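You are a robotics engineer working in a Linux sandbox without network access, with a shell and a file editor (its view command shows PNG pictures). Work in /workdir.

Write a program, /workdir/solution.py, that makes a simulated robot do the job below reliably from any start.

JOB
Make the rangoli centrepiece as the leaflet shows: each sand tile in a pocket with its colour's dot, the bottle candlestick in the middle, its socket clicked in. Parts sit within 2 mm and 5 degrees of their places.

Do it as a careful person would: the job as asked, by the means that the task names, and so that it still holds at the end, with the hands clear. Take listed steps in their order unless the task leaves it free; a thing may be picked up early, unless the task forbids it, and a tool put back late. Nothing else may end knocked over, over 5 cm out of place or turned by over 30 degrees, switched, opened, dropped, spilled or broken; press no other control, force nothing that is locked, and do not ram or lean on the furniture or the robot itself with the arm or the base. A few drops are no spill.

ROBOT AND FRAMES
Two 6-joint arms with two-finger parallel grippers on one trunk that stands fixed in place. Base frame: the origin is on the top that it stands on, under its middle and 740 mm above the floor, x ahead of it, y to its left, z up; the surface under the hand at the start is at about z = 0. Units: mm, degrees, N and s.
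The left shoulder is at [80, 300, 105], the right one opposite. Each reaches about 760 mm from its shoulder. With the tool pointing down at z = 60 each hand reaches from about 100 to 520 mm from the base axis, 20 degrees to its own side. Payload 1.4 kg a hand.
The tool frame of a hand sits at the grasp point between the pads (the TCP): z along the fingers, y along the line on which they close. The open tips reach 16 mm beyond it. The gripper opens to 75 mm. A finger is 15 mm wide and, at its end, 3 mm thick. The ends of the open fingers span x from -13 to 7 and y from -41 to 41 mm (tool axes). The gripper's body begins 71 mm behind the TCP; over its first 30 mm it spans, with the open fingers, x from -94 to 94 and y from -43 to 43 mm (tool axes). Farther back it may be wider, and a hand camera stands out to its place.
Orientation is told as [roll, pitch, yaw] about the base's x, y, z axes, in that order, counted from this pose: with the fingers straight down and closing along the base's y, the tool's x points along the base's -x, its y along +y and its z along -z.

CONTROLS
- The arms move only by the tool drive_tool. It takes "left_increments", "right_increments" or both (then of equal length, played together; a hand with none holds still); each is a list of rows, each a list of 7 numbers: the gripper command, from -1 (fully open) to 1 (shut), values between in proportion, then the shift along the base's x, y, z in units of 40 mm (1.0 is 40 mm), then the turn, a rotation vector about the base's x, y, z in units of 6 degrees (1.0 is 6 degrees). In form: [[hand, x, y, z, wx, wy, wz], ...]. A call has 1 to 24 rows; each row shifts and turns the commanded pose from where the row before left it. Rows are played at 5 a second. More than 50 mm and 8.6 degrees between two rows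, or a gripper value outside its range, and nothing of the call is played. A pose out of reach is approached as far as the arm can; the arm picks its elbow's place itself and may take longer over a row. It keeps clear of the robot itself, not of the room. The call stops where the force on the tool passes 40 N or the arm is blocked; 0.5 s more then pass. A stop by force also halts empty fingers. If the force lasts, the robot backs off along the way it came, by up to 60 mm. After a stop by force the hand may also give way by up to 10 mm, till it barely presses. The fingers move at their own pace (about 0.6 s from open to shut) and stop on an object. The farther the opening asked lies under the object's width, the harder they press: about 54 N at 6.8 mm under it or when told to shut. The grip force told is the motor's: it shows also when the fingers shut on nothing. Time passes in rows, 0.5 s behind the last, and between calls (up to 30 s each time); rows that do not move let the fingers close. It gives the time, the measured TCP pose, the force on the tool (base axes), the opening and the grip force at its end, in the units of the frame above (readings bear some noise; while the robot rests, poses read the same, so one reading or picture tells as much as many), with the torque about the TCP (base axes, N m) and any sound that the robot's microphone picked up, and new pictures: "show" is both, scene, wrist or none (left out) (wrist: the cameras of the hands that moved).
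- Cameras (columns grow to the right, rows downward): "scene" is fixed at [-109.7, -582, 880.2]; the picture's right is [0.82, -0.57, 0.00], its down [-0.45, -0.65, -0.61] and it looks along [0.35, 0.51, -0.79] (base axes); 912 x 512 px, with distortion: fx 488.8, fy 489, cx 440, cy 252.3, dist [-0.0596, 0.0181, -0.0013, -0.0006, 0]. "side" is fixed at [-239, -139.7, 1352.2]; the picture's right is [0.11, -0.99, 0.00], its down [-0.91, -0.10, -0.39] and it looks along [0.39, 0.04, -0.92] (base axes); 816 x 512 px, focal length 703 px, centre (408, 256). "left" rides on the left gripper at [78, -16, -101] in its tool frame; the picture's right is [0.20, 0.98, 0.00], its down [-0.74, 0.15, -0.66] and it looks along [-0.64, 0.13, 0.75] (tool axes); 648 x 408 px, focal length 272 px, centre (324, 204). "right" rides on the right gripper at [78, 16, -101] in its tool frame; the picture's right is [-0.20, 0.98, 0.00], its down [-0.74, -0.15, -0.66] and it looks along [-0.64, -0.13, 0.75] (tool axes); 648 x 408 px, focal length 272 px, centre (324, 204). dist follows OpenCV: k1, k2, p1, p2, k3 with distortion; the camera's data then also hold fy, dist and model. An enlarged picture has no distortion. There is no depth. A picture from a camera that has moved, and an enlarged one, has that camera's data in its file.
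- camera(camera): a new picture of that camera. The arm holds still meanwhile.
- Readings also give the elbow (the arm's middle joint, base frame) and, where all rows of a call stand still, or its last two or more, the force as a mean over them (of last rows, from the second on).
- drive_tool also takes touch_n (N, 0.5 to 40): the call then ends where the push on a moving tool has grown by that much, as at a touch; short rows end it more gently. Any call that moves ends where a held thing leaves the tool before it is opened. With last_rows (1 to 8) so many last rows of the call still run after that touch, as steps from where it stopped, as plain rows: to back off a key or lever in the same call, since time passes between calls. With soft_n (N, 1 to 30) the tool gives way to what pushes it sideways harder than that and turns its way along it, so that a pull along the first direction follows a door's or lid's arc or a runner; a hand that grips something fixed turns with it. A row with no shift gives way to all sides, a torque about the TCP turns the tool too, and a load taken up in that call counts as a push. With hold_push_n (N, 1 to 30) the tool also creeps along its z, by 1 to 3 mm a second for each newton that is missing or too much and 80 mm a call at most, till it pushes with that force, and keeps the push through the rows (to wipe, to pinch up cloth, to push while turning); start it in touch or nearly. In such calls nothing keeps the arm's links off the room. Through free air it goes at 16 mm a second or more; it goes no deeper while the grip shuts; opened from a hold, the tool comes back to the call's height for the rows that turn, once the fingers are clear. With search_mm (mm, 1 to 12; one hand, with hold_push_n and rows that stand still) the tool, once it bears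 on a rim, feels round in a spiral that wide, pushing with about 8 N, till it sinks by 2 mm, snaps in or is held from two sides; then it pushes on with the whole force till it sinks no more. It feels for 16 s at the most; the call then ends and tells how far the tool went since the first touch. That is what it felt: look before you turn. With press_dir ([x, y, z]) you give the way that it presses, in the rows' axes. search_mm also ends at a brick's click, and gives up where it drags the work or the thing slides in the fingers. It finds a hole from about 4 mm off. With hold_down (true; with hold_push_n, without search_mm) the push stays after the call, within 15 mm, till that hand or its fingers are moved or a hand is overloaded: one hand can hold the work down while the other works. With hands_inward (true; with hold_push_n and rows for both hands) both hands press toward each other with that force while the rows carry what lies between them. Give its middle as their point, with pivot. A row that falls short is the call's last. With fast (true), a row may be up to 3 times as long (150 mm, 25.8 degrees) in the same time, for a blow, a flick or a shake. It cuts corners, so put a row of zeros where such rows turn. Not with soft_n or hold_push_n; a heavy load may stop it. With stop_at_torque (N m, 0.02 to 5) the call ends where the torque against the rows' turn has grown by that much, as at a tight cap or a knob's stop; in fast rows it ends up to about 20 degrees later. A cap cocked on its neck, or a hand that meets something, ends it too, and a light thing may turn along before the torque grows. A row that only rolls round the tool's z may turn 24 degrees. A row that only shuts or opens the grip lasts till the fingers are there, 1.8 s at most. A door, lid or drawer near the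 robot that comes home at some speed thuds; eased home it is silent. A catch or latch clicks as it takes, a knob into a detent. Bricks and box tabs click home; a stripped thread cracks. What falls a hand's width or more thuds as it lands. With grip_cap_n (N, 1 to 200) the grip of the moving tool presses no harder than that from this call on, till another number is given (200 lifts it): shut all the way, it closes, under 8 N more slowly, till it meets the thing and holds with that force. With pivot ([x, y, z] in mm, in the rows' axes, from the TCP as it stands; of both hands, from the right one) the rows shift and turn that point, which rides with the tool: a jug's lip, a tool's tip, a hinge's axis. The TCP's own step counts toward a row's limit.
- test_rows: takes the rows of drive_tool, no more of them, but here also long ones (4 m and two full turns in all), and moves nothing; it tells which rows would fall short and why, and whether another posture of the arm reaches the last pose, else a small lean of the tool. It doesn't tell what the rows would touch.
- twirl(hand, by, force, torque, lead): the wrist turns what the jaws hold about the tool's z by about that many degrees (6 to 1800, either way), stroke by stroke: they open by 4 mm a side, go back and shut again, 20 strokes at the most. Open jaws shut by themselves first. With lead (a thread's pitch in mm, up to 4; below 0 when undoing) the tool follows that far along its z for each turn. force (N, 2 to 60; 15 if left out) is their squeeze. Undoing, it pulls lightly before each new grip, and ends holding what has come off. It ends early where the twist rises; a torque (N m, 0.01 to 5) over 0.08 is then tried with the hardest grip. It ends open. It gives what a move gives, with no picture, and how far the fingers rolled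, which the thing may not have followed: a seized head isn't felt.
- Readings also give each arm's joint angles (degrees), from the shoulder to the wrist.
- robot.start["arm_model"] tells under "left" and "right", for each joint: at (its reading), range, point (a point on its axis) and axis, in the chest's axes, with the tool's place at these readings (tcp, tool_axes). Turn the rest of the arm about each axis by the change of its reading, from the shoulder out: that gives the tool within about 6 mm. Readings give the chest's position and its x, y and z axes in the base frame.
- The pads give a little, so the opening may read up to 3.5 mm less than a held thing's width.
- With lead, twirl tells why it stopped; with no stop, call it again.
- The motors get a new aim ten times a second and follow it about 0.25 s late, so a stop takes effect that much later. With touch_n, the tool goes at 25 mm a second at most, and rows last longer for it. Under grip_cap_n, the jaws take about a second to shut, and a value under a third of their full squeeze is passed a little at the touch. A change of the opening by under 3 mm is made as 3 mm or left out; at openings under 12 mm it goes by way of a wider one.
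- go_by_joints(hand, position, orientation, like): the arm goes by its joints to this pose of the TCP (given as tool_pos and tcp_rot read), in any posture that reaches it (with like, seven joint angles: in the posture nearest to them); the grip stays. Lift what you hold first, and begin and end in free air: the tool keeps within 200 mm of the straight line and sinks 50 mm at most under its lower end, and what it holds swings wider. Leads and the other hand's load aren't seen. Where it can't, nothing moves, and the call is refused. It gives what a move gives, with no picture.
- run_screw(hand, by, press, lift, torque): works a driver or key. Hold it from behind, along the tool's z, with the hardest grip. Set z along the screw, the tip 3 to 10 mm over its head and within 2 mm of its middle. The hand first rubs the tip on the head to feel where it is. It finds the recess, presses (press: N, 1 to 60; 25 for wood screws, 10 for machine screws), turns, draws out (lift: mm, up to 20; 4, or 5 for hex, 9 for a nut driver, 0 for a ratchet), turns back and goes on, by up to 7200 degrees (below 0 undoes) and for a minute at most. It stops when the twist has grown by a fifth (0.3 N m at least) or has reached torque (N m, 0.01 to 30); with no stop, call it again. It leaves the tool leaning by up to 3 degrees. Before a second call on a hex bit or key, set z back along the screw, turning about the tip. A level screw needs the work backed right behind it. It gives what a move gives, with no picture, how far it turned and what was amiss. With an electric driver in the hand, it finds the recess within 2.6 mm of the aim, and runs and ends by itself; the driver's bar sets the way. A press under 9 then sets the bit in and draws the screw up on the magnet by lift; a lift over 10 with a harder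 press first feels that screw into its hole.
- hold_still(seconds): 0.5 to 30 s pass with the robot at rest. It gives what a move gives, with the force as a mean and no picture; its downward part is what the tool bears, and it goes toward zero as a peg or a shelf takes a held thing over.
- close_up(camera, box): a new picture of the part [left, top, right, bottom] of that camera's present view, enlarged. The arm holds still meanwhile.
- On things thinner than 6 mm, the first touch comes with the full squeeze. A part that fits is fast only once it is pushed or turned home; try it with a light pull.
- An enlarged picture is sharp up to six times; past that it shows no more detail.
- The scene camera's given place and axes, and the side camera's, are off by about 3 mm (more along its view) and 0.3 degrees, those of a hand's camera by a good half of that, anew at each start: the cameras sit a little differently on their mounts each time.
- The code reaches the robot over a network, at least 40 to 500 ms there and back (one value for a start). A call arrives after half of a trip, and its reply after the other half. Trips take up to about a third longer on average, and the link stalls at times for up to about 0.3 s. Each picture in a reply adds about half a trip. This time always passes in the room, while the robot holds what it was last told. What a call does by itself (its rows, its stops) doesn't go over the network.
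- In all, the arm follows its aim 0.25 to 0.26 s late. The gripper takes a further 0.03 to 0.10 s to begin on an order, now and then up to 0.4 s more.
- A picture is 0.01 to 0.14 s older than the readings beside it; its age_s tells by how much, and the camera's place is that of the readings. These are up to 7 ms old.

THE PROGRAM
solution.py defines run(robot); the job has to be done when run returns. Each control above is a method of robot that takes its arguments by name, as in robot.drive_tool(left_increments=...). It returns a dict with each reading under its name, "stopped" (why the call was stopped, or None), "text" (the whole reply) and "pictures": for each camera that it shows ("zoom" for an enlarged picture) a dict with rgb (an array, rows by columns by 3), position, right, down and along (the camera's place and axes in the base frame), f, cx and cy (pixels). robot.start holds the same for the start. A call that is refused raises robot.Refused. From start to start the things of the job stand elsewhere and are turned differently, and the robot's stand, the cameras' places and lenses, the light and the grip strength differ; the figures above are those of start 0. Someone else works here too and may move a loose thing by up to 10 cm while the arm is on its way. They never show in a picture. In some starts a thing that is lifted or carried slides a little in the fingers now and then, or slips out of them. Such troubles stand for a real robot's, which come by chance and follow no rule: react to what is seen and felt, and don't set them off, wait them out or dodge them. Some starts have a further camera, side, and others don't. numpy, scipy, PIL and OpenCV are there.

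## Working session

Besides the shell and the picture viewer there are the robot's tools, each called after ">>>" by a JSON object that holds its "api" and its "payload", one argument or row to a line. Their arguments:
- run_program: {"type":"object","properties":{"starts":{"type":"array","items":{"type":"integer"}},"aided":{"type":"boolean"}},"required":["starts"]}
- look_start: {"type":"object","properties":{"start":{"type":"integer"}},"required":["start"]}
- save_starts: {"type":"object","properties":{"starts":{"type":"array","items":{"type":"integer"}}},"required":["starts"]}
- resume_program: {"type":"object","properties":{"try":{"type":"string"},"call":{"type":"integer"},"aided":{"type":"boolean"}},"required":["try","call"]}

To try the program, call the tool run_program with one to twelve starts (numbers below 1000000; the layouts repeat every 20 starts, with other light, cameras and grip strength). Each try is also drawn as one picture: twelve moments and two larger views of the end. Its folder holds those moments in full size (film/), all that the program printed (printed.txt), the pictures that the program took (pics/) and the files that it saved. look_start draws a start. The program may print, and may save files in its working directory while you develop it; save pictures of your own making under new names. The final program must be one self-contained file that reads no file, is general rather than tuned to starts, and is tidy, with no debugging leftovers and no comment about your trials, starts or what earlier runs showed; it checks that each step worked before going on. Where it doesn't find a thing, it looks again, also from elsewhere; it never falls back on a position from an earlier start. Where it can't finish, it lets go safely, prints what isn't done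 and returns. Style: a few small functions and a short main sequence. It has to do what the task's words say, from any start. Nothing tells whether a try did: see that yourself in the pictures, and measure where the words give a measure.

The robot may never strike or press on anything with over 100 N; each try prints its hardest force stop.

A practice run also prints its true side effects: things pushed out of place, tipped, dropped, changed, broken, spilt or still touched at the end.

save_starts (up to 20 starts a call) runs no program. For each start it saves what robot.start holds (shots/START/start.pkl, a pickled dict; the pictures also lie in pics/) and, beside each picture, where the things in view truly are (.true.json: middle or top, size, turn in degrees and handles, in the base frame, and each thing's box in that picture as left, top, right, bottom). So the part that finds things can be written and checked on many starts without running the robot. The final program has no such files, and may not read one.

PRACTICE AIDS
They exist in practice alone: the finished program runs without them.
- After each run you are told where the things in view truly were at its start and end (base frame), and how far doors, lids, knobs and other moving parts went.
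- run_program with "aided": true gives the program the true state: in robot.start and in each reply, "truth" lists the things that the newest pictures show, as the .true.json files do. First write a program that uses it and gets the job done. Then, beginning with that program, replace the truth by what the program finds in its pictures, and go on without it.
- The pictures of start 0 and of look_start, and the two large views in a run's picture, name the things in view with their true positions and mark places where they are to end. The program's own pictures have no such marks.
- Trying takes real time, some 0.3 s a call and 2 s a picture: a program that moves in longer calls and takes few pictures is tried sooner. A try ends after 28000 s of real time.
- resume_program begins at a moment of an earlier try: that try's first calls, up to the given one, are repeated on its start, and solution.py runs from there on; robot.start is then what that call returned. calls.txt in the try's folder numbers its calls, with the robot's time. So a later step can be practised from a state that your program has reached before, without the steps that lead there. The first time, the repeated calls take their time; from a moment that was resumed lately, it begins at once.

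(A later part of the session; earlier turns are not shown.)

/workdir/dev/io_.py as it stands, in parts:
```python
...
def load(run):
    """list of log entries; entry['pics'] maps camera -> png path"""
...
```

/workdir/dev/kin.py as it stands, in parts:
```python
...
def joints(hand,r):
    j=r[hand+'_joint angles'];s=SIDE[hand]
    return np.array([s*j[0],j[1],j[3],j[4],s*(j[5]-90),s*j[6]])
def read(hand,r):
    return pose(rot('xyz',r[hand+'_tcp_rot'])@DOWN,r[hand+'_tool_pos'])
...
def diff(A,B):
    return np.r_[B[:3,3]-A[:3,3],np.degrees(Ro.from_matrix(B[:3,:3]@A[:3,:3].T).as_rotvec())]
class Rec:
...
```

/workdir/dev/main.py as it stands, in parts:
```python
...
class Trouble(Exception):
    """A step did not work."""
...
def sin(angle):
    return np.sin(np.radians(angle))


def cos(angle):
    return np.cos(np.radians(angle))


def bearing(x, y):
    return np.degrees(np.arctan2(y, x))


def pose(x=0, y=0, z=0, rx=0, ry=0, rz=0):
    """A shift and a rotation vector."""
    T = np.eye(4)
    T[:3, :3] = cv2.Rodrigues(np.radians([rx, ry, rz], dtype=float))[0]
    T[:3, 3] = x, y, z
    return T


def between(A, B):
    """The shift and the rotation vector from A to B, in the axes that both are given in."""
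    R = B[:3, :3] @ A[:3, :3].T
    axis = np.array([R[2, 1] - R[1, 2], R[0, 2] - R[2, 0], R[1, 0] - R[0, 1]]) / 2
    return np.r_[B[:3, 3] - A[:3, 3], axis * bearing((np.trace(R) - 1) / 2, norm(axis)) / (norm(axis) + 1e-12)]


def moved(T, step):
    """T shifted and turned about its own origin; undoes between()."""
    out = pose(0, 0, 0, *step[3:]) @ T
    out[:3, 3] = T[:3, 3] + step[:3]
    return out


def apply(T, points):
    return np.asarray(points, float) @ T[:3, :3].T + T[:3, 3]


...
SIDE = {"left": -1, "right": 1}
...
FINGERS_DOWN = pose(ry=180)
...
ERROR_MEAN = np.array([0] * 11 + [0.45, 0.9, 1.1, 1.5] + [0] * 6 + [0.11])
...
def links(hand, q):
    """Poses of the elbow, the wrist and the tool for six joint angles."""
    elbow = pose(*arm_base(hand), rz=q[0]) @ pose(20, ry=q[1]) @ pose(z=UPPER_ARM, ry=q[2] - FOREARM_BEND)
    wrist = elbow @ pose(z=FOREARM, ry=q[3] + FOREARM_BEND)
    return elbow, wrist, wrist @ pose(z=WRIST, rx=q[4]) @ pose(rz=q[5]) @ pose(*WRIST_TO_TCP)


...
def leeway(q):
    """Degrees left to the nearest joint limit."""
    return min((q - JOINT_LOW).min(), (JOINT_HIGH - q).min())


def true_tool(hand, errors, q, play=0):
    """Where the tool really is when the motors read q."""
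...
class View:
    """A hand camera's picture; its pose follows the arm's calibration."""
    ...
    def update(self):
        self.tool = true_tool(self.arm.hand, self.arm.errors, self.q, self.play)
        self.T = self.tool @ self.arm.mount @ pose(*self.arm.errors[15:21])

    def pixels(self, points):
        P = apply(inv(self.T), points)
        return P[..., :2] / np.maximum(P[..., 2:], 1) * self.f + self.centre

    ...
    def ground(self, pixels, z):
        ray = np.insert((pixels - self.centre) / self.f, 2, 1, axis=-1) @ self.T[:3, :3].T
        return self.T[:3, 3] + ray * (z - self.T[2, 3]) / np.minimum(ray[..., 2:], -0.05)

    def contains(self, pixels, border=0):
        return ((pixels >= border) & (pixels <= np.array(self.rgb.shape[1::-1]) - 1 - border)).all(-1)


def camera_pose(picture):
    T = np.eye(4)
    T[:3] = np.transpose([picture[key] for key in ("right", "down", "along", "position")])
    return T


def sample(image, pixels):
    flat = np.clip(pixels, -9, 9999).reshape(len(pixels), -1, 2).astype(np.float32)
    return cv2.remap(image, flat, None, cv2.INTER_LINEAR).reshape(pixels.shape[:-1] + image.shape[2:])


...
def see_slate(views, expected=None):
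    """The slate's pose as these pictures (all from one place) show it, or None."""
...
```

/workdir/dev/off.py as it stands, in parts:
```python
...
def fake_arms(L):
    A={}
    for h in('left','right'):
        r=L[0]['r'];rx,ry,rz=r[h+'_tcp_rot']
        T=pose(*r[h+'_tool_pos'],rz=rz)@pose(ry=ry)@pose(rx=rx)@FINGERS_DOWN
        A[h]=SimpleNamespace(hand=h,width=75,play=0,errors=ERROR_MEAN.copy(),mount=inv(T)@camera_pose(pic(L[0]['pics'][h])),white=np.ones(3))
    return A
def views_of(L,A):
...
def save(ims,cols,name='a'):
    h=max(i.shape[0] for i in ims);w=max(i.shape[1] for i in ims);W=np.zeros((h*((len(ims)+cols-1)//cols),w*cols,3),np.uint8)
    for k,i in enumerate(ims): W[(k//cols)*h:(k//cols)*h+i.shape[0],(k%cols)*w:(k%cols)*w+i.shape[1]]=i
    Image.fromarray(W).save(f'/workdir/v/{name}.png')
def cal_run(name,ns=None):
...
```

View /workdir/v/a.png

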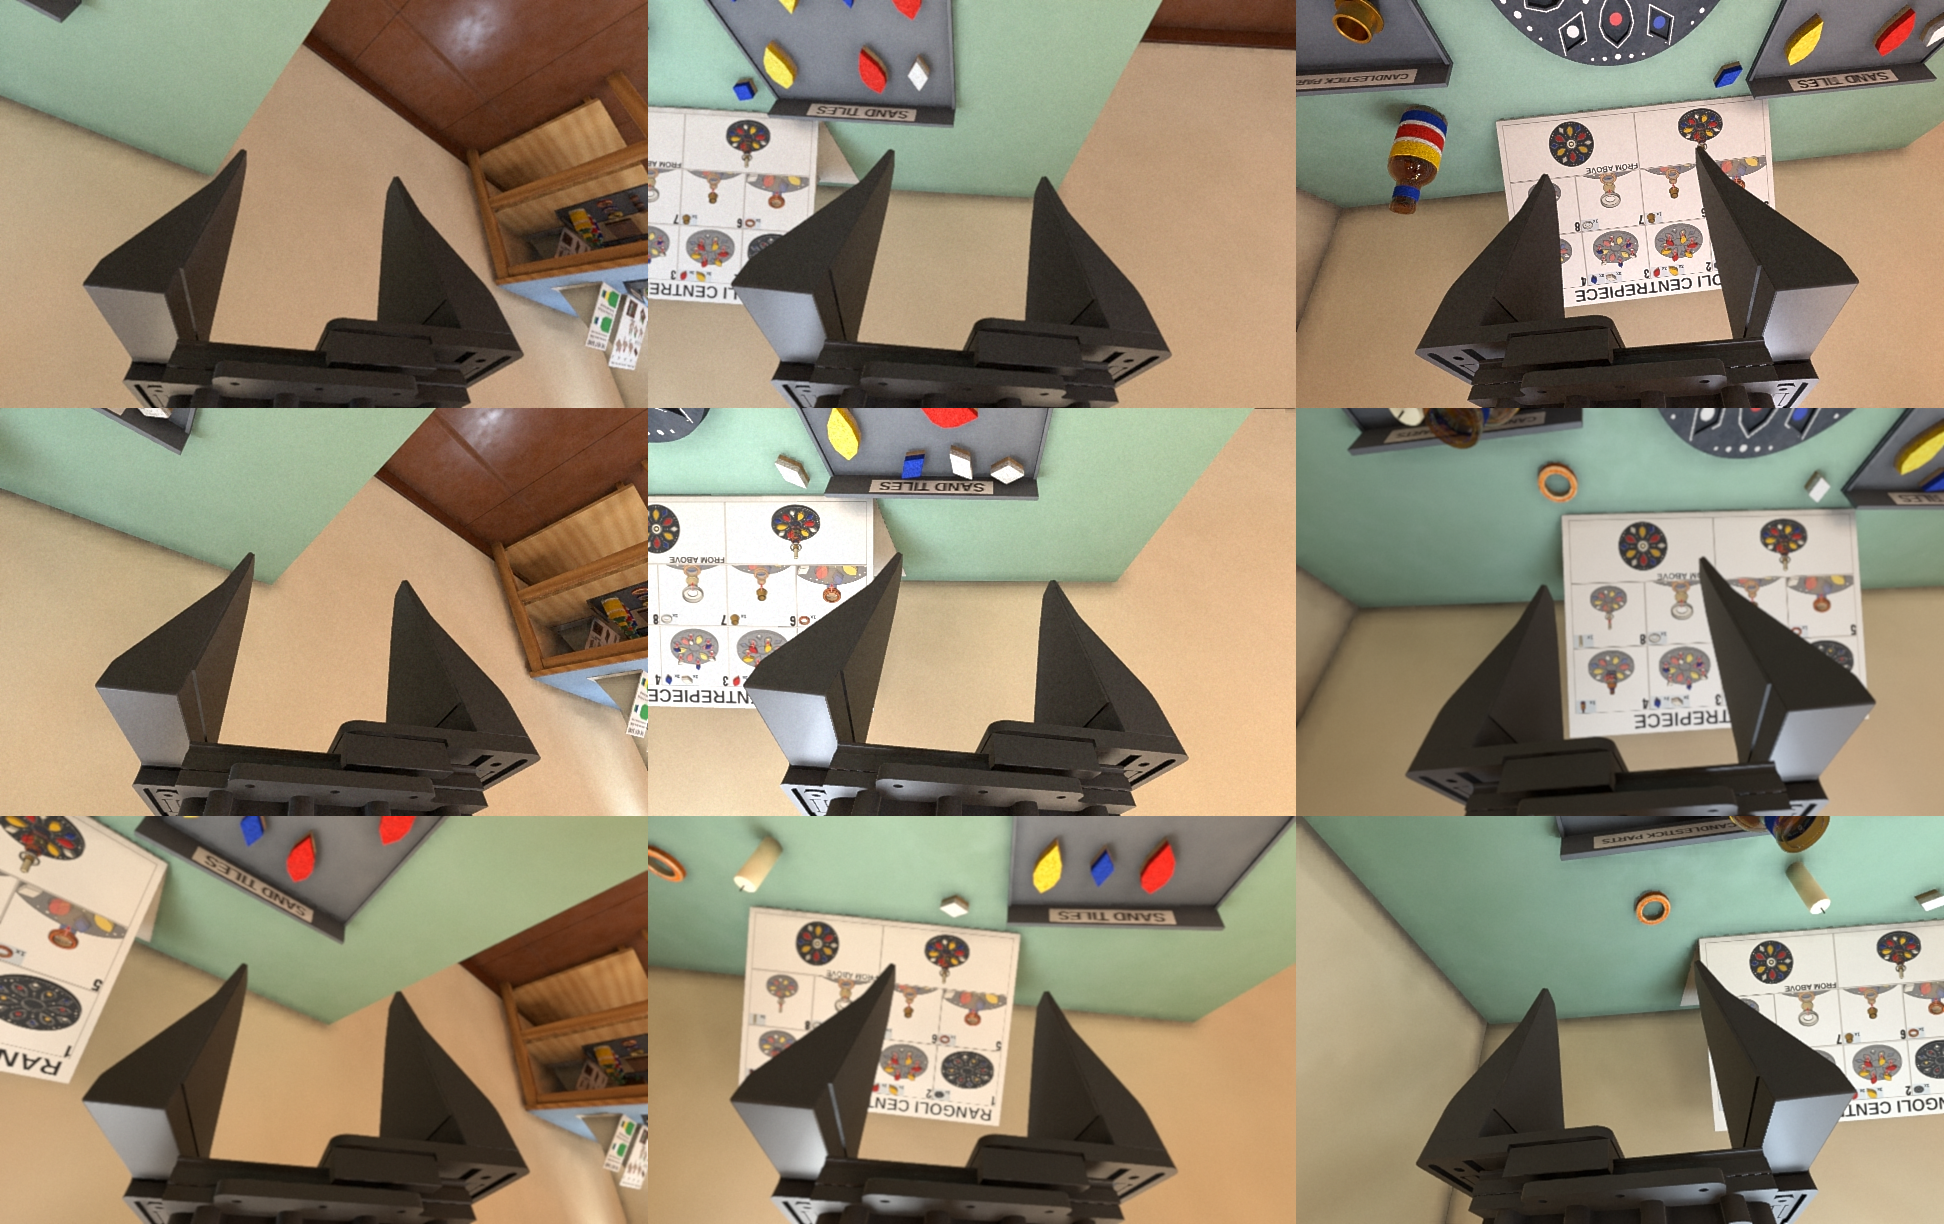

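```bash
cd /workdir/dev && cat > m8.py <<'E'
from off import *
import pickle
E,S=pickle.load(open('/workdir/dev/cal005b.pkl','rb'))
L=load('006_start0');A=fake_arms(L)
for h in A:A[h].errors=E[h]
V=views_of(L,A)
def ray(v,px):
    d=v.T[:3,:3]@np.r_[(np.array(px)-v.centre)/v.f,1];return v.T[:3,3],d/norm(d)
def tri(*obs):
    M=np.zeros((3,3));b=np.zeros(3)
    for v,px in obs:
        o,d=ray(v,px);P=np.eye(3)-np.outer(d,d);M+=P;b+=P@o
    X=np.linalg.solve(M,b);return X,[np.round(v.pixels(X)-px,1) for v,px in obs]
P=lambda x,y:np.array([(x%972)/1.5,(y%612)/1.5])
def rz(v,c,px):
    o,d=ray(v,px);t=((c-o[:2])@d[:2])/(d[:2]@d[:2]);X=o+t*d;return norm(X[:2]-c).round(1),X[2].round(1)
def near(v,c,px,r,far=False):
    o,d=ray(v,px);t=(norm(c-o[:2])+(r if far else -r))/norm(d[:2]);return (o+t*d)[2].round(1)
if __name__=='__main__':
    X,e=tri((V[16],P(463,369)),(V[20],P(1469,335)));print('cup top',X,e);c=X[:2];v=V[16]
    print('outer',rz(v,c,P(363,376)),rz(v,c,P(563,362)),'inner',rz(v,c,P(383,374)),rz(v,c,P(540,365)),'flange',rz(v,c,P(330,232)),rz(v,c,P(577,218)),'plug',rz(v,c,P(386,152)),rz(v,c,P(508,142)))
    r=rz(v,c,P(563,362))[0]
    print('cup foot',near(v,c,P(453,185),r),'flange top',near(v,c,P(451,161),18),'flange bot',near(v,c,P(450,140),18),'plug',near(v,c,P(447,111),7),near(v,c,P(447,111),9))
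    v=V[21];X,e=tri((V[17],P(888,930)),(V[21],P(1487,739)));print('candle foot',X,e)
    c=v.ground(P(1487,739),7)[:2];print(c,rz(v,c,P(1437,750)),rz(v,c,P(1539,738)),'top',rz(v,c,P(1490,1135)),rz(v,c,P(1607,1120)),'wick',rz(v,c,P(1561,1198)))
    v=V[17];c=v.ground(P(496,963),17)[:2];print('dish',c,rz(v,c,P(356,968)),rz(v,c,P(636,958)),'hole',rz(v,c,P(424,927)),rz(v,c,P(561,922)),near(v,c,P(493,948),14,True),near(v,c,P(493,958),14,True),near(v,c,P(493,978),26.5,True))
    save([cv2.resize(V[n].rgb,None,fx=1.5,fy=1.5) for n in (23,24)],2)
E
python3 m8.py
```

```text
cup top [ 220.87 -363.29   43.51] [array([-0.2, -0.3]), array([0.1, 0.3])]
outer (np.float64(13.0), np.float64(44.0)) (np.float64(13.1), np.float64(44.1)) inner (np.float64(10.4), np.float64(43.7)) (np.float64(10.0), np.float64(44.1)) flange (np.float64(16.7), np.float64(21.9)) (np.float64(17.1), np.float64(22.6)) plug (np.float64(8.6), np.float64(8.6)) (np.float64(8.7), np.float64(8.3))
cup foot 23.5 flange top 23.1 flange bot 19.9 plug 7.1 8.6
candle foot [ 304.92 -466.92    7.38] [array([-0., -0.]), array([0. , 0.1])]
[ 305.39 -467.49] (np.float64(10.0), np.float64(7.9)) (np.float64(10.0), np.float64(8.6)) top (np.float64(10.6), np.float64(81.0)) (np.float64(9.4), np.float64(80.8)) wick (np.float64(0.4), np.float64(92.2))
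dish [ 223.42 -475.31] (np.float64(26.5), np.float64(18.2)) (np.float64(27.1), np.float64(17.8)) hole (np.float64(13.9), np.float64(9.4)) (np.float64(12.8), np.float64(8.9)) 7.8 10.0 9.2
```

View /workdir/v/a.png

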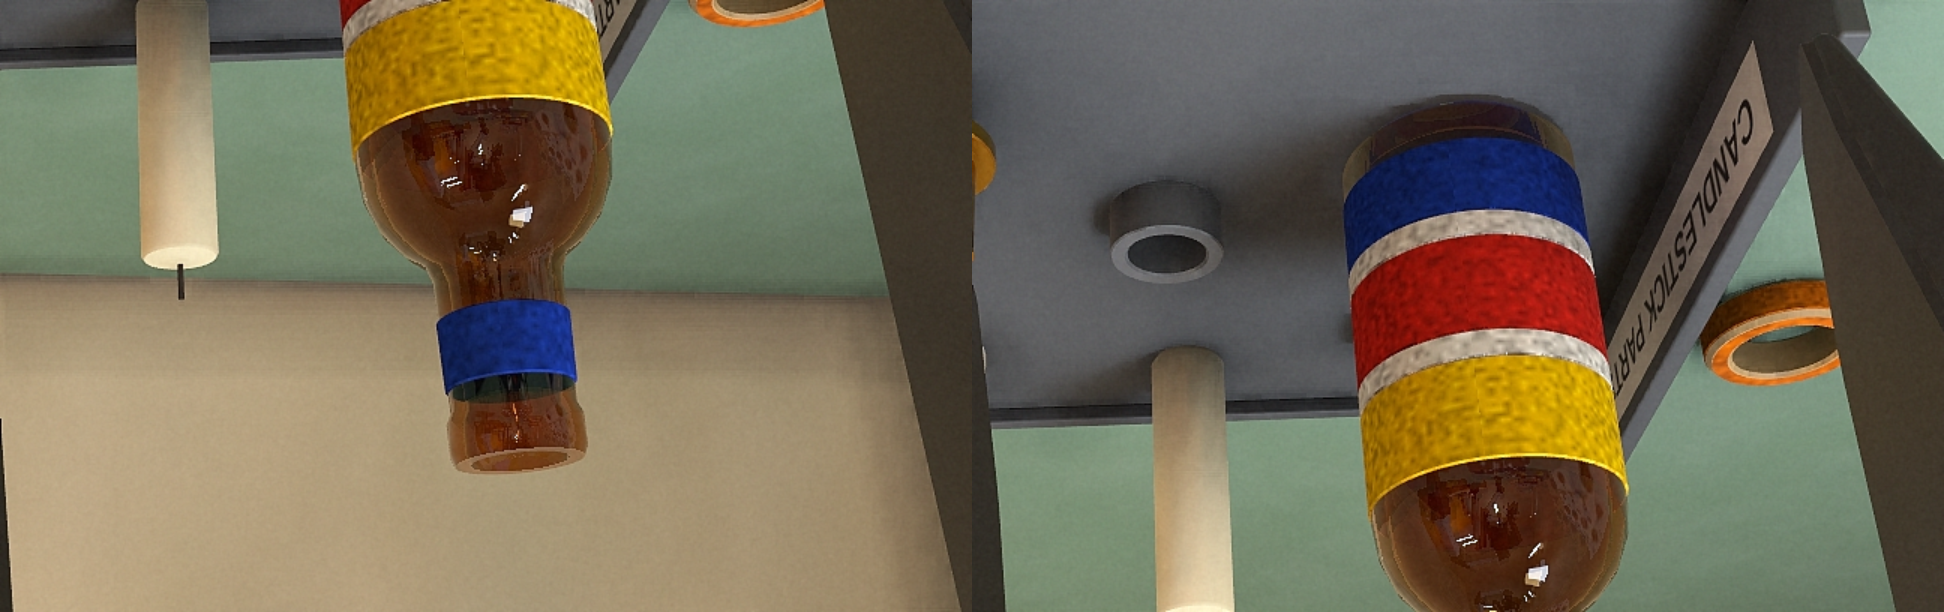

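```bash
cd /workdir/dev && python3 - <<'E'
from m8 import *
v=V[23];w=V[24]
c=v.ground(P(522,461),156)[:2];print(c)
o=v.T[:2,3];u=(c-o)/norm(c-o)
for dz in (0,):
  for px in [(455,464),(587,452),(447,430),(587,420),(453,400),(577,390),(444,392),(577,380),(436,322),(570,311),(436,300),(564,275),(428,268),(570,255),(400,248),(594,225),(372,213),(608,195),(357,175),(613,150),(353,152),(612,134)]:
    print(px,rz(v,c,P(*px)))
print('band',near(v,c,P(503,299),13.5),near(v,c,P(515,374),13.5),'yellow top',near(v,c,P(490,97),27),'mouth',rz(v,c,P(467,464)),rz(v,c,P(567,455)))
print([near(w,c,P(*p),27) for p in [(1460,95),(1462,137),(1468,209),(1470,234),(1478,328),(1481,355),(1492,455)]])
print([rz(w,c,P(*p)) for p in [(1343,200),(1580,180),(1360,400),(1612,385)]])
E
```

```text
[ 342.48 -361.22]
(455, 464) (np.float64(12.8), np.float64(155.4))
(587, 452) (np.float64(12.5), np.float64(155.6))
(447, 430) (np.float64(13.6), np.float64(148.9))
(587, 420) (np.float64(13.3), np.float64(149.6))
(453, 400) (np.float64(11.9), np.float64(143.2))
(577, 390) (np.float64(12.2), np.float64(143.7))
(444, 392) (np.float64(13.5), np.float64(141.5))
(577, 380) (np.float64(12.4), np.float64(141.8))
(436, 322) (np.float64(13.7), np.float64(127.5))
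(570, 311) (np.float64(12.9), np.float64(128.1))
(436, 300) (np.float64(13.2), np.float64(123.1))
(564, 275) (np.float64(12.7), np.float64(120.7))
(428, 268) (np.float64(14.2), np.float64(116.3))
(570, 255) (np.float64(14.5), np.float64(116.8))
(400, 248) (np.float64(19.4), np.float64(111.7))
(594, 225) (np.float64(20.0), np.float64(111.3))
(372, 213) (np.float64(24.5), np.float64(103.8))
(608, 195) (np.float64(23.7), np.float64(105.6))
(357, 175) (np.float64(26.9), np.float64(95.4))
(613, 150) (np.float64(26.1), np.float64(96.2))
(353, 152) (np.float64(27.3), np.float64(90.3))
(612, 134) (np.float64(26.4), np.float64(92.7))
band 127.9 142.5 yellow top 91.8 mouth (np.float64(10.5), np.float64(155.6)) (np.float64(8.6), np.float64(155.8))
[np.float64(6.9), np.float64(17.7), np.float64(35.6), np.float64(41.6), np.float64(63.5), np.float64(69.6), np.float64(91.3)]
[(np.float64(27.3), np.float64(13.9)), (np.float64(26.7), np.float64(16.7)), (np.float64(27.2), np.float64(64.7)), (np.float64(26.6), np.float64(68.1))]
```

```bash
cd /workdir/dev && cat > p3_parts.py <<'E'


# ---------------------------------------------------------------- shapes

class Shape:
    """An outline swept along a profile of (scale, height, colour from there on), from the foot up the outside."""

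    def __init__(self, outline, profile):
        self.outline, self.colours = np.array(outline, float), np.array([step[2] for step in profile[:-1]])
        scale, z = np.array([step[:2] for step in profile], float).T
        V = self.corners = np.array([np.insert(self.outline * s, 2, h, axis=1) for s, h in zip(scale, z)])
        W = self.next = np.roll(V, -1, axis=1)
        self.normals = np.cross(W[1:] - V[:-1], V[1:] - W[:-1])
        self.triangles = np.concatenate([np.stack(t, 2).reshape(-1, 3, 3) for t in (
            (V[:-1], W[:-1], W[1:]), (V[:-1], W[1:], V[1:]))])
        bend = np.diff(bearing(np.diff(scale), np.diff(z)))
        self.drawn = (cos(bend) < 0.8) | (self.colours[1:] != self.colours[:-1])
        self.height, self.radius = z.max(), norm(V[..., :2], axis=2).max()

    def edges(self, T, eye):
        """Points and directions along the creases and outlines that face the eye."""
        V, W = apply(T, self.corners), apply(T, self.next)
        front = ((apply(inv(T), eye) - self.corners[:-1]) * self.normals).sum(2) > 0
        around = (front[1:] != front[:-1]) | (front[1:] & self.drawn[:, None])
        upward = front != np.roll(front, 1, axis=1)
        a, b = np.vstack([V[1:-1][around], V[:-1][upward]]), np.vstack([W[1:-1][around], V[1:][upward]])
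        counts = np.round(norm(b - a, axis=1) / 1.5).astype(int)
        share = np.concatenate([(np.arange(n) + 0.5) / max(n, 1) for n in counts])
        a, along = np.repeat(a, counts, 0), np.repeat(b - a, counts, 0)
        return a + share[:, None] * along, along / norm(along, axis=1, keepdims=True)


CIRCLE = [(cos(a), sin(a)) for a in range(0, 360, 10)]
PETAL = [(-28, 0), (-8, -12), (6, -15), (17, -11), (28, 0), (17, 11), (6, 15), (-8, 12)]
DIAMOND = [(-20, 0), (0, -12), (20, 0), (0, 12)]
SHAPES = {f"{colour} {name}": Shape(outline, [(0, 0, ""), (1, 0, "wood"), (1, 9, colour), (1, 18, colour), (0, 18, "")])
          for colour, name, outline in [("yellow", "petal", PETAL), ("red", "petal", PETAL),
                                        ("white", "diamond", DIAMOND), ("blue", "diamond", DIAMOND)]}
SHAPES.update({name: Shape(CIRCLE, profile) for name, profile in {
    "bottle": [(0, 0, ""), (23, 0, ""), (26.3, 4, ""), (26.9, 12, "blue"), (26.9, 30, "white"), (26.9, 36, "red"),
               (26.9, 58, "white"), (26.9, 64, "yellow"), (26.9, 86, ""), (24, 99, ""), (19.7, 105.5, ""),
               (14.3, 110.5, ""), (12.8, 115, ""), (13.2, 122, "blue"), (13, 136, ""), (12.1, 137.5, ""),
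               (13.5, 144, ""), (12.6, 150, ""), (9.5, 150, ""), (9.5, 125, "")],
    "ring": [(15, 0, ""), (23, 0, "orange"), (23, 12, "orange"), (15, 12, ""), (15, 0, ""), (23, 0, "")],
    "socket": [(0, 0, ""), (7.5, 0, ""), (8.7, 3, ""), (8.7, 14, "brass"), (17, 14, "brass"), (17, 17, "brass"),
               (13, 17, "brass"), (13, 37.6, "brass"), (10.4, 37.6, ""), (10.4, 18, ""), (0, 18, "")],
    "dish": [(13.8, 0, ""), (27.3, 0, "white"), (27.3, 11, "white"), (26, 11, "white"), (26, 3, "white"),
             (13.8, 3, "white"), (13.8, 0, ""), (27.3, 0, "")],
    "candle": [(0, 0, ""), (10, 0, "cream"), (10, 75, "cream"), (0, 75, "")]}.items()})


def hand_blocks(hand, width):
    """The hand as blocks, each between two rectangles (x from, x to, y from, y to, z) in the tool's axes."""
    levels = [(-5, 3, 16), (-18, 7, 0), (-48, 19, -32), (-75, 30, -48)]
    fingers = [[(x, 7, side * width / 2, side * (width / 2 + thick), z) for x, thick, z in pair]
               for side in (-1, 1) for pair in zip(levels, levels[1:])]
    half, y = max(48, width / 2 + 32), 16 * SIDE[hand]
    boxes = [(-94, 7, -half, half, -48, -85), (-94, -15, -30, 30, -85, -170), (62, 94, y - 22, y + 22, -86, -135)]
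    return fingers + [[(*box[:4], z) for z in box[4:]] for box in boxes]


def block_points(block, spacing):
    counts = 2 + (np.abs([block[1][1] - block[1][0], block[1][3] - block[1][2], block[1][4] - block[0][4]]) // spacing)
    return np.array([(x, y, z) for x0, x1, y0, y1, z in np.linspace(*block, int(counts[2]))
                     for x in np.linspace(x0, x1, int(counts[0])) for y in np.linspace(y0, y1, int(counts[1]))])


def finger_triangles(view):
    blocks = [block_points(block, 999) for block in hand_blocks(view.arm.hand, view.width)[:7]]
    return apply(view.tool, np.concatenate([corners[ConvexHull(corners).simplices] for corners in blocks]))


def hidden(points, eye, triangles):
    """Which points the triangles hide from the eye."""
    triangles = (triangles - eye)[np.abs(np.linalg.det(triangles - eye)) > 1]
    a, b, c = ((points - eye).astype(np.float32) @ m.T for m in inv(triangles).astype(np.float32).transpose(2, 0, 1))
    return ((a > 0) & (b > 0) & (c > 0) & (a + b + c > 1 + 1 / norm(points - eye, axis=1, keepdims=True))).any(1)


# ---------------------------------------------------------------- measuring a part by its edges

def edge_clues(view, shape, T, reach, others):
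    """For each visible edge point: how a step of the pose moves it, and the picture's edges across it (mm)."""
    eye = view.T[:3, 3]
    points, along = shape.edges(T, eye)
    blockers = [finger_triangles(view), apply(T, shape.triangles)] + [apply(P, s.triangles) for s, P in others]
    keep = view.contains(view.pixels(points), 4)
    keep[keep] = ~hidden(points[keep], eye, np.concatenate(blockers))
    if keep.sum() < 3:
        return None
    points, along = points[keep], along[keep]
    pixels, scale = view.pixels(points), view.scale(points)[:, None]
    along = view.pixels(points + along) - pixels
    across = along[:, ::-1] * [1, -1] / (norm(along, axis=1, keepdims=True) + 1e-9)
    own = apply(inv(T), points)
    slopes = np.transpose([((view.pixels(apply(moved(T, step), own)) - pixels) * across).sum(1)
                           for step in np.eye(6) / 10]) * 10 / scale
    grain = max(0.12, 0.6 / scale.mean())
    offsets = np.arange(-reach - 3 * grain, reach + 3 * grain, grain)
    image = cv2.GaussianBlur(view.rgb.astype(np.float32), (0, 0), grain * scale.mean())
    strip = sum(sample(image, (pixels + k * along)[:, None] + (across * scale)[:, None] * offsets[:, None])
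                for k in (-0.6, -0.3, 0, 0.3, 0.6)) / 5
    contrast = norm(strip[:, 2:] - strip[:, :-2], axis=2) / np.sqrt(strip[:, 1:-1].mean(2) + 20)
    left, mid, right = contrast[:, :-2], contrast[:, 1:-1], contrast[:, 2:]
    places = offsets[2:-2] + grain * np.clip((right - left) / (4 * mid - 2 * left - 2 * right + 1e-9), -0.5, 0.5)
    return slopes, places, np.where((mid >= left) & (mid > right), np.minimum(mid, 6) ** 2, 0), grain


def fit_edges(views, shape, T, spread, reach=3, others=()):
    """The pose near T (within about spread) that fits the edges best, and the share of its edges that were found."""
    start, share = T, 0
    for reach in (reach, max(1.2, reach / 2), 1.2):
        clues = [clue for clue in (edge_clues(view, shape, T, reach, others) for view in views) if clue]
        if sum(len(clue[0]) for clue in clues) < 12:
            return start, 0
        step, stiffness = np.zeros(6), np.diag(1 / np.square(spread))
        for blur in np.geomspace(reach / 2, 0.15, 10):
            H, g, found = stiffness, stiffness @ between(T, start), []
            for slopes, places, strength, grain in clues:
                sigma = np.hypot(blur, grain)
                weight = strength * np.exp(-0.5 * ((places - (slopes @ step)[:, None]) / sigma) ** 2)
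                weight /= weight.sum(1, keepdims=True) + 0.4 + 0.1 * strength.max(1, keepdims=True)
                H = H + slopes.T * weight.sum(1) @ slopes / sigma ** 2
                g = g + slopes.T @ (weight * places).sum(1) / sigma ** 2
                found.append(weight.sum(1) > 0.5)
            step, share = np.linalg.solve(H, g), np.concatenate(found).mean()
        T = moved(T, step)
    return T, share
E
cat >> off.py <<'E'
def overlay(view,items,k=1.0,fingers=False):
    im=cv2.resize(view.rgb,None,fx=k,fy=k,interpolation=cv2.INTER_CUBIC)
    for shape,T in items:
        eye=view.T[:3,3];P,_=shape.edges(T,eye)
        P=P[~hidden(P,eye,np.concatenate([finger_triangles(view)]+[apply(t,s.triangles) for s,t in items]))]
        for p in (view.pixels(P)+.5)*k-.5:
            if abs(p).max()<5000: cv2.circle(im,tuple(np.round(p*16).astype(int)),20,(0,255,255),-1,cv2.LINE_AA,4)
    if fingers:
        for t in finger_triangles(view): cv2.polylines(im,[np.round((view.pixels(t)+.5)*k).astype(np.int32)],True,(255,0,255),1)
    return im
E
python3 - <<'E'
from m8 import *
import time
ims=[]
for kind,ns,xy in [('socket',(16,),(220.9,-363.3,6)),('dish',(17,),(223.4,-475.3,6)),('candle',(21,),(305,-467,6)),('bottle',(23,24),(342.5,-361.2,6))]:
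    t=time.time();T,q=fit_edges([V[n] for n in ns],SHAPES[kind],pose(*xy),[3,3,3,1,1,.01]);print(kind,between(np.eye(4),T),q,time.time()-t)
    ims+=[overlay(V[n],[(SHAPES[kind],T)]) for n in ns]
ims.append(overlay(V[15],[],fingers=True))
save(ims,3)
E
```

```text
socket [ 221.31 -364.41    5.35    0.13   -0.1    -0.  ] 0.7659574468085106 0.03871965408325195
dish [ 222.27 -473.42    8.16    0.08   -0.18   -0.  ] 0.7917808219178082 0.030118465423583984
candle [ 305.28 -468.01    7.49   -0.45   -0.41    0.  ] 0.8571428571428571 0.018623828887939453
bottle [ 341.33 -360.36    6.53   -0.15    0.     -0.  ] 0.9549071618037135 0.09540867805480957
```

View /workdir/v/a.png

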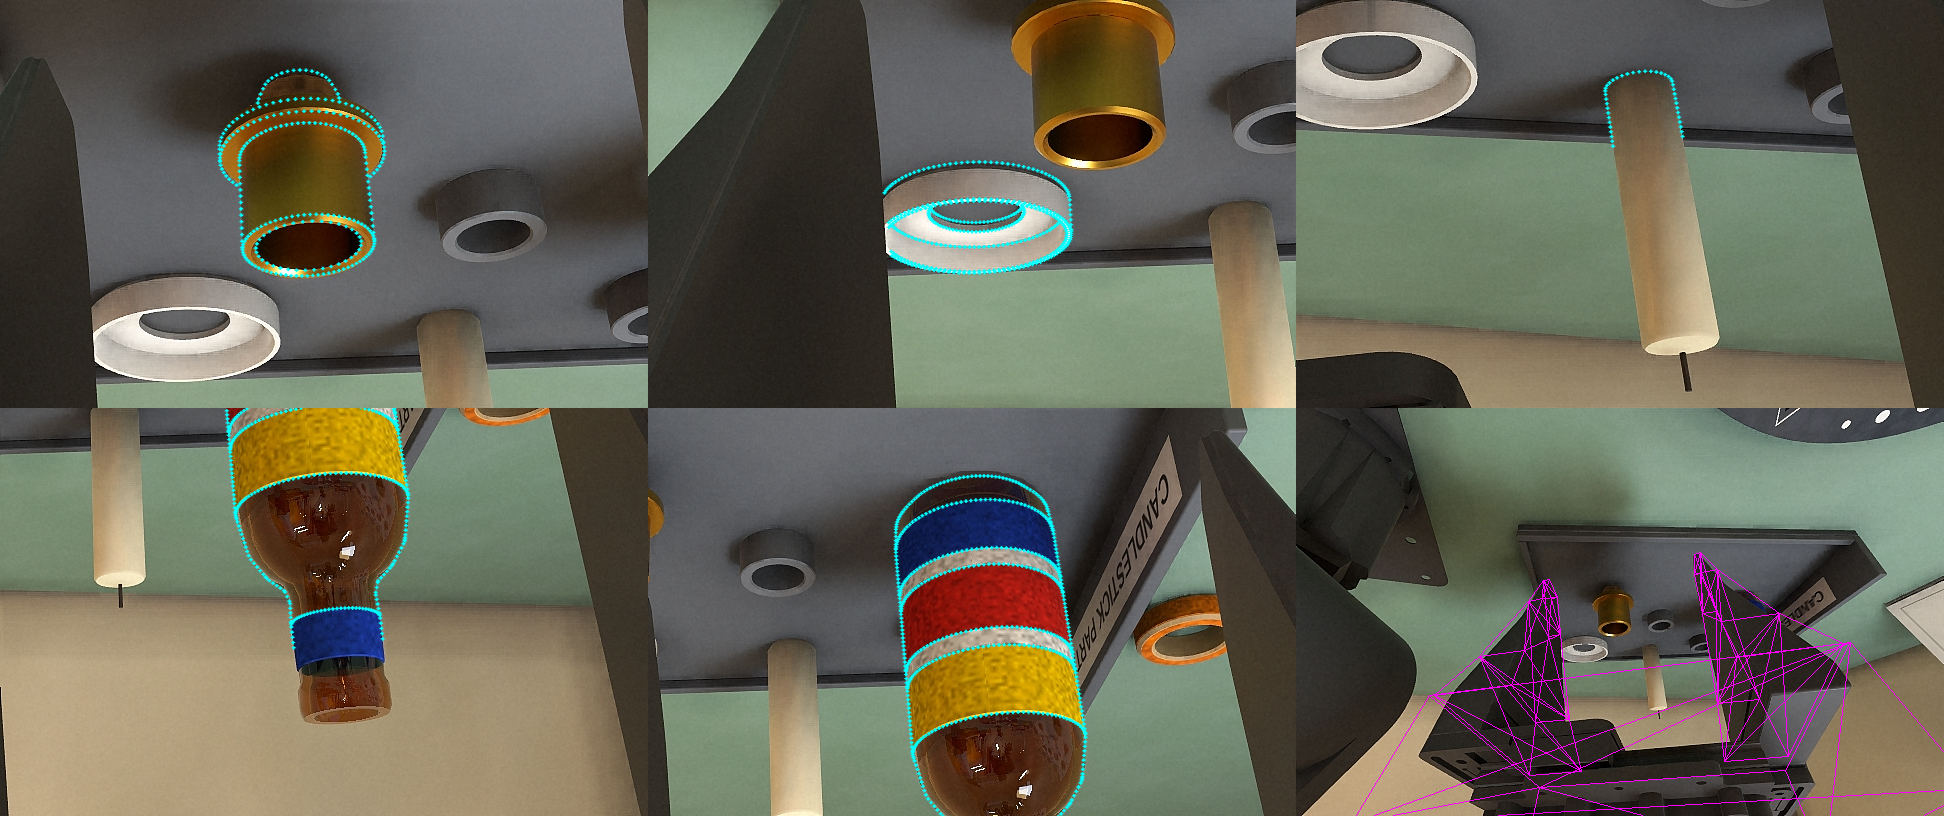

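```bash
cd /workdir/dev && python3 - <<'E'
s=open('p3_parts.py').read()
s=s.replace("levels = [(-5, 3, 16), (-18, 7, 0), (-48, 19, -32), (-75, 30, -48)]","levels = [(-5, 3, 16), (-18, 7, 0), (-48, 19, -32), (-88, 32, -50)]")
s=s.replace("(-94, 7, -half, half, -48, -85)","(-94, 7, -half, half, -57, -85)")
s=s.replace("hand_blocks(view.arm.hand, view.width)[:7]","hand_blocks(view.arm.hand, view.width - 1)[:7]")
open('p3_parts.py','w').write(s)
E
cat > t2.py <<'E'
from off import *
import pickle
D={}
for s in (1,2,4,7,8,12,13,17):
    L,A,V,S,sg=cal_run(f'007_start{s}');D[s]=(A,V,S)
pickle.dump(D,open('surv.pkl','wb'))
E
python3 t2.py; python3 - <<'E'
from off import *
import pickle
D=pickle.load(open('surv.pkl','rb'))
ims=[]
for s,(A,V,S) in D.items():
    for h in A:
        vs=[v for v in V.values() if v.arm.hand==h]
        g=[]
        for v in vs:
            im=v.rgb[:150].astype(float);m=(im[...,1]>im[...,0]*1.04)&(im[...,1]>im[...,2]*1.04)&(im[...,1]>70)
            g.append(np.median(im[m],0))
        print(s,h,np.array(g)[[0,2,3,5]].astype(int).tolist())
    # mosaic
    X,Y=np.meshgrid(np.arange(40,680,2.),np.arange(-700,700,2.),indexing='ij');P=np.dstack([X,Y,0*X+6])
    acc=np.zeros(X.shape+(3,));best=np.zeros(X.shape)
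    for v in V.values():
        px=v.pixels(P);c=apply(inv(v.tool),P)-v.arm.mount[:3,3]
        ok=v.contains(px)&(-c[...,0]<0.6*c[...,2])
        w=ok*v.scale(P)
        m=w>best;acc[m]=sample(v.rgb,px)[m];best[m]=w[m]
    ims.append(acc[::-1,::-1].astype(np.uint8))
save(ims,2)
E
```

```text
1 left [[153, 174, 143], [146, 168, 139], [152, 176, 146], [139, 165, 143]]
1 right [[123, 142, 119], [170, 202, 181], [155, 184, 164], [175, 202, 179]]
2 left [[174, 185, 145], [192, 205, 166], [179, 192, 155], [187, 202, 163]]
2 right [[146, 160, 125], [146, 164, 133], [141, 158, 125], [166, 184, 146]]
4 left [[181, 203, 159], [157, 178, 140], [181, 204, 160], [151, 177, 145]]
4 right [[136, 156, 125], [146, 172, 146], [158, 185, 153], [167, 194, 163]]
7 left [[180, 205, 175], [162, 185, 158], [154, 177, 152], [162, 189, 164]]
7 right [[137, 152, 132], [153, 170, 151], [176, 198, 178], [170, 184, 155]]
8 left [[162, 182, 146], [152, 171, 138], [165, 187, 151], [160, 184, 151]]
8 right [[133, 160, 138], [156, 193, 172], [161, 197, 174], [166, 197, 168]]
12 left [[181, 205, 173], [178, 203, 172], [198, 225, 190], [158, 186, 163]]
12 right [[124, 144, 119], [130, 155, 137], [127, 150, 131], [151, 176, 152]]
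13 left [[223, 235, 182], [212, 226, 184], [206, 220, 170], [192, 211, 171]]
13 right [[144, 158, 125], [150, 169, 141], [139, 155, 125], [172, 189, 153]]
17 left [[172, 184, 141], [163, 181, 146], [147, 164, 132], [160, 183, 153]]
17 right [[111, 135, 114], [134, 164, 145], [122, 148, 126], [129, 159, 142]]
```

View /workdir/v/a.png

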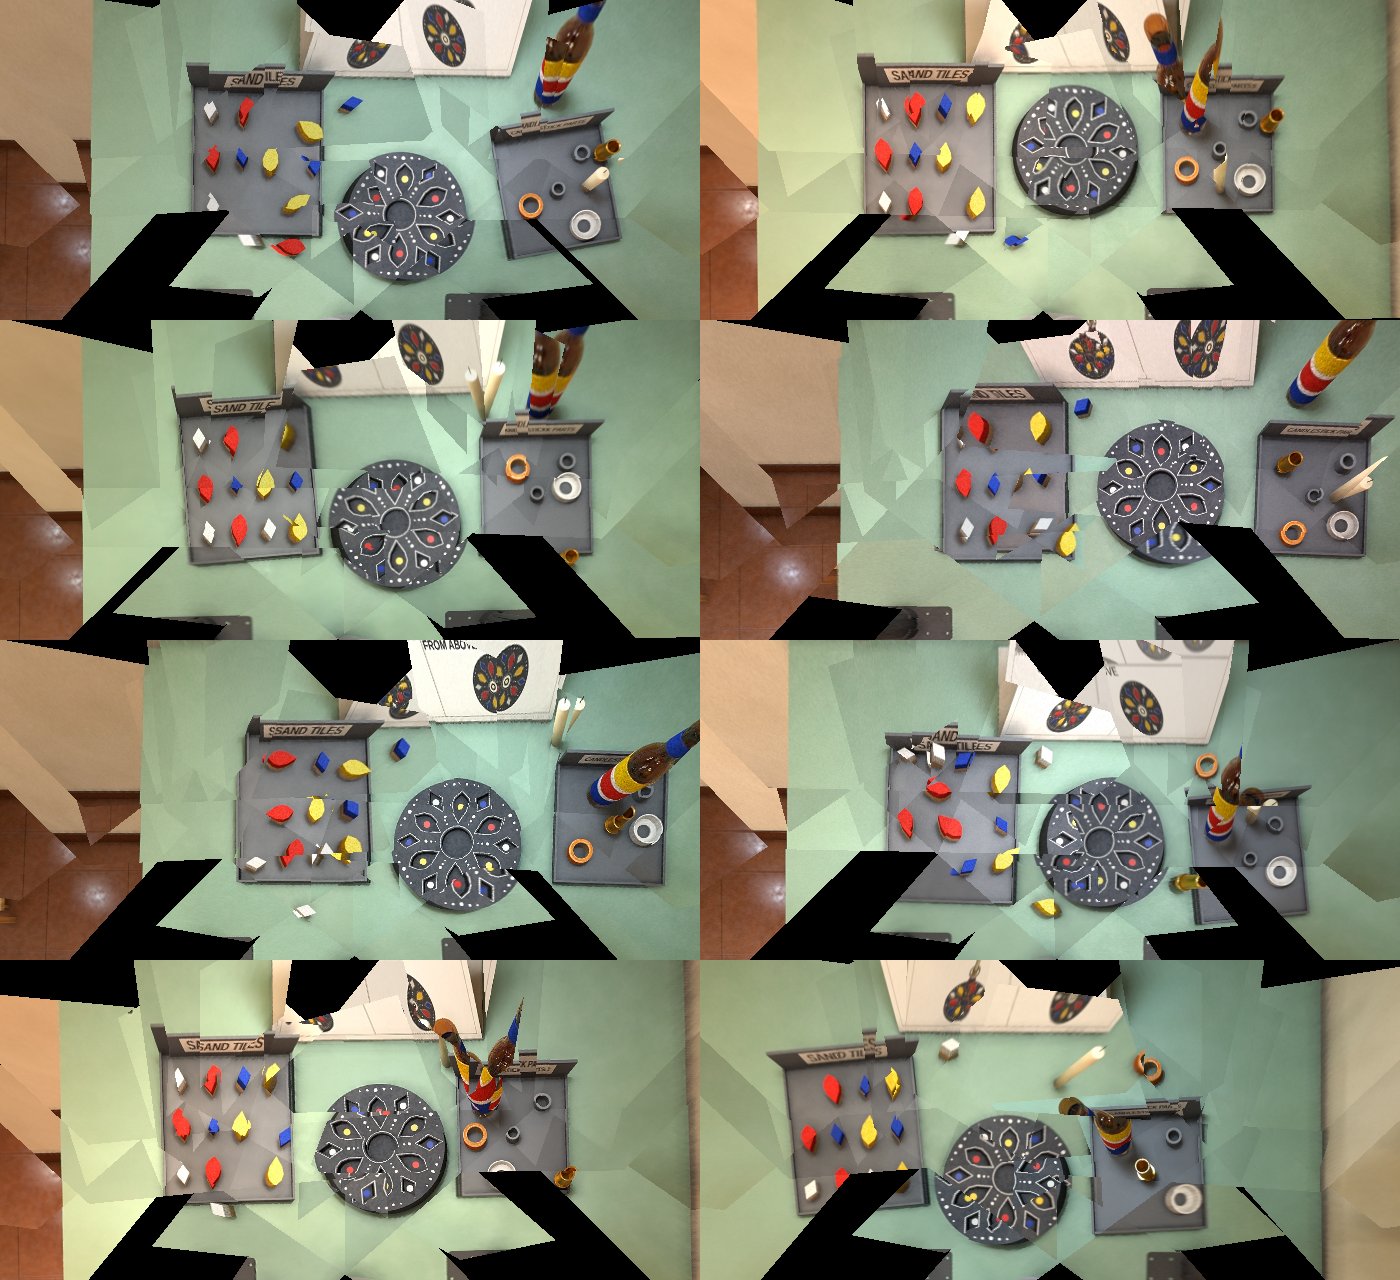

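```bash
cd /workdir/dev && cat > p5_arm.py <<'E'


# ---------------------------------------------------------------- driving an arm

PARK = np.array([0, -55, 115, 80, 0, 0])


class Arm:
    """One arm with its gripper and camera. Poses given to it are true ones; its readings are off by its errors."""

    def __init__(self, robot, hand):
        self.robot, self.hand, self.errors = robot, hand, ERROR_MEAN.copy()
        self.opening, self.play, self.q, self.gain = 75, 0, None, np.ones(3)
        self.note(robot.start)
        self.aim, self.mount = self.reading, inv(self.reading) @ camera_pose(robot.start["pictures"][hand])

    def note(self, reply):
        roll, pitch, yaw = reply[self.hand + "_tcp_rot"]
        self.reading = pose(*reply[self.hand + "_tool_pos"], rz=yaw) @ pose(ry=pitch) @ pose(rx=roll) @ FINGERS_DOWN
        before, self.q = self.q, joints(self.hand, self.reading)
        if before is not None:
            self.play = np.clip(self.play - (self.q[0] - before[0]) / self.errors[21], -1, 1)
        self.reply, self.width = reply, reply[self.hand + "_width"]

    @property
    def tool(self):
        return true_tool(self.hand, self.errors, self.q, self.play)

    def angles(self, T, rounds=3, play=0):
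        """Motor angles that bring the tool to T."""
        q = joints(self.hand, T)
        for _ in range(rounds if leeway(q) > -15 else 0):
            q = joints(self.hand, links(self.hand, q)[2] @ inv(true_tool(self.hand, self.errors, q, play)) @ T)
        return q

    def drive(self, aims, rest=1, **options):
        """Pass through these motor poses; gives whether the arm got to the end."""
        steps = [between(a, b) / [40, 40, 40, 6, 6, 6] for a, b in zip([self.aim] + aims, aims)] + [np.zeros(6)] * rest
        rows = [[1 - self.opening / 37.5, *map(float, step)] for step in steps]
        for first in range(0, len(rows), 24):
            self.note(self.robot.drive_tool(**{self.hand + "_increments": rows[first:first + 24]}, **options))
            if self.reply["stopped"]:
                self.aim = self.reading
                return False
        self.aim = aims[-1] if aims else self.aim
        return True

    def shift(self, step, pace=15, **options):
        count = int(max(norm(step[:3]) / pace, norm(step[3:]) / 4)) + 1
        return self.drive([moved(self.aim, np.array(step) * (k + 1) / count) for k in range(count)], **options)

    def way_to(self, T):
        return between(self.reading, links(self.hand, self.angles(T, play=self.play))[2])

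    def settle(self, T, within=1.0):
        """Go straight to T and take up what the soft joints leave over."""
        for _ in range(5):
            step = self.way_to(T)
            if norm(step[:3]) < within and norm(step[3:]) < within:
                return
            if not self.shift(step):
                raise Trouble(f"the {self.hand} arm was stopped: {self.reply['stopped']}")

    def swing(self, corners):
        """Go by the joints through these motor angles."""
        route = [joints(self.hand, self.aim)] + list(corners)
        aims = [links(self.hand, q)[2] for a, b in zip(route, route[1:]) for q in waypoints(self.hand, a, b, 28, 7.5)]
        if not self.drive(aims):
            raise Trouble(f"the {self.hand} arm was stopped: {self.reply['stopped']}")

    def grip(self, opening):
        self.opening = min(opening, 75)
        self.drive([], rest=2)

    def look(self, points=None):
        """A picture, enlarged round the points if any are given."""
        if points is None:
            return View(self, self.robot.camera(camera=self.hand)["pictures"][self.hand])
        lens = self.robot.start["pictures"][self.hand]
        size = np.array(lens["rgb"].shape[1::-1])
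        P = apply(inv(self.tool @ self.mount @ pose(*self.errors[15:21])), points)
        pixels = np.clip(P[:, :2] / np.maximum(P[:, 2:], 1) * lens["f"] + [lens["cx"], lens["cy"]], 0, size)
        half = size / 2 * np.clip(((np.ptp(pixels, axis=0) + 24) / size).max(), 0.2, 1)
        middle = np.clip((pixels.min(0) + pixels.max(0)) / 2, half, size - half)
        box = np.r_[middle - half, middle + half].tolist()
        return View(self, self.robot.close_up(camera=self.hand, box=box)["pictures"]["zoom"])


def waypoints(hand, a, b, mm, degrees):
    """Joint angles from a to b, at most so far apart at the tool."""
    probes = [links(hand, q)[2] for q in np.linspace(a, b, 6)]
    steps = np.array([between(A, B) for A, B in zip(probes, probes[1:])]) * 5
    count = int(max(norm(steps[:, :3], axis=1).max() / mm, norm(steps[:, 3:], axis=1).max() / degrees)) + 1
    return np.linspace(a, b, count + 1)[1:]
E
cat > exp1.py <<'E'
from off import *
from kin import Rec
import pickle
def grasp(x,h,az,p,depth=11.5): return pose(x,0,h+3*abs(sin(p)),rz=az)@pose(ry=-p)@FINGERS_DOWN@pose(-1,0,-depth)
def F(a): return np.round(a,2).tolist()
def run(robot):
    robot=Rec(robot);E,S=pickle.load(open('/workdir/dev/cal005b.pkl','rb'))
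    L,R=Arm(robot,'left'),Arm(robot,'right')
    for A in (L,R):
        A.errors=E[A.hand];q=A.q.copy();q[1]=-15;A.swing([q,PARK])
    A=L;sh=SHAPES['yellow petal'];T=pose(284,96,6,rz=-10);G=grasp(6,13,0,10)
    A.opening=46
    q=A.angles(T@G@pose(z=-35));A.swing([q-[0,20,0,0,0,0],q])
    v=A.look(apply(T,sh.corners.reshape(-1,3)))
    T,s=fit_edges([v],sh,T,[5,5,3,.5,.5,10],5);print('tile',F(between(np.eye(4),T)),s)
    A.settle(T@G@pose(z=-12));A.settle(T@G,.6);print(F(between(T@G,A.tool)))
    A.grip(0);print(A.reply['text'])
    held=inv(A.tool)@T
    A.shift([0,0,40,0,0,0])
    v=A.look(apply(A.tool@held,sh.corners.reshape(-1,3)))
    T,s=fit_edges([v],sh,v.tool@held,[3,3,3,3,3,5]);print('held',F(between(v.tool@held,T)),s);held=inv(v.tool)@T
    P=pose(70,0,-6)
    rng=np.random.default_rng(0)
    for trial in range(4):
        A.swing([A.angles(pose(*rng.uniform(-25,25,2),40)@S@P@inv(held))])
        A.swing([A.angles(pose(z=12)@S@P@inv(held))])
        for k in range(3):
            w=A.look();S=see_slate([w],S)
            v=A.look(apply(A.tool@held,sh.corners.reshape(-1,3)))
            T,s=fit_edges([v],sh,v.tool@held,[1,1,1,1,1,1],2);print(' held',F(between(v.tool@held,T)),round(s,2));held=inv(v.tool)@T
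            print(trial,k,'S',F(between(np.eye(4),S)),'err',F(between(S@P,T)),'aim',F(between(A.reading,A.aim)))
            if k<2: A.shift(A.way_to(pose(z=8)@S@P@inv(held)))
        for k in range(6):
            A.shift([0,0,-2,0,0,0]);print('   down',F(between(S@P,A.tool@held)),A.reply['left_force'],F(between(A.reading,A.aim)))
        w=A.look();S2=see_slate([w],S)
        v=A.look(apply(A.tool@held,sh.corners.reshape(-1,3)))
        T,s=fit_edges([v],sh,v.tool@held,[1,1,1,1,1,1],3);print('  END held',F(between(v.tool@held,T)),round(s,2),'err',F(between(S2@P,T)),'dS',F(between(S,S2)));held=inv(v.tool)@T
        A.shift([0,0,20,0,0,0])
E
cat > ../solution.py <<'E'
import sys
sys.path.insert(0,'/workdir/dev')
from exp1 import run
E
```

```text
(no output)
```

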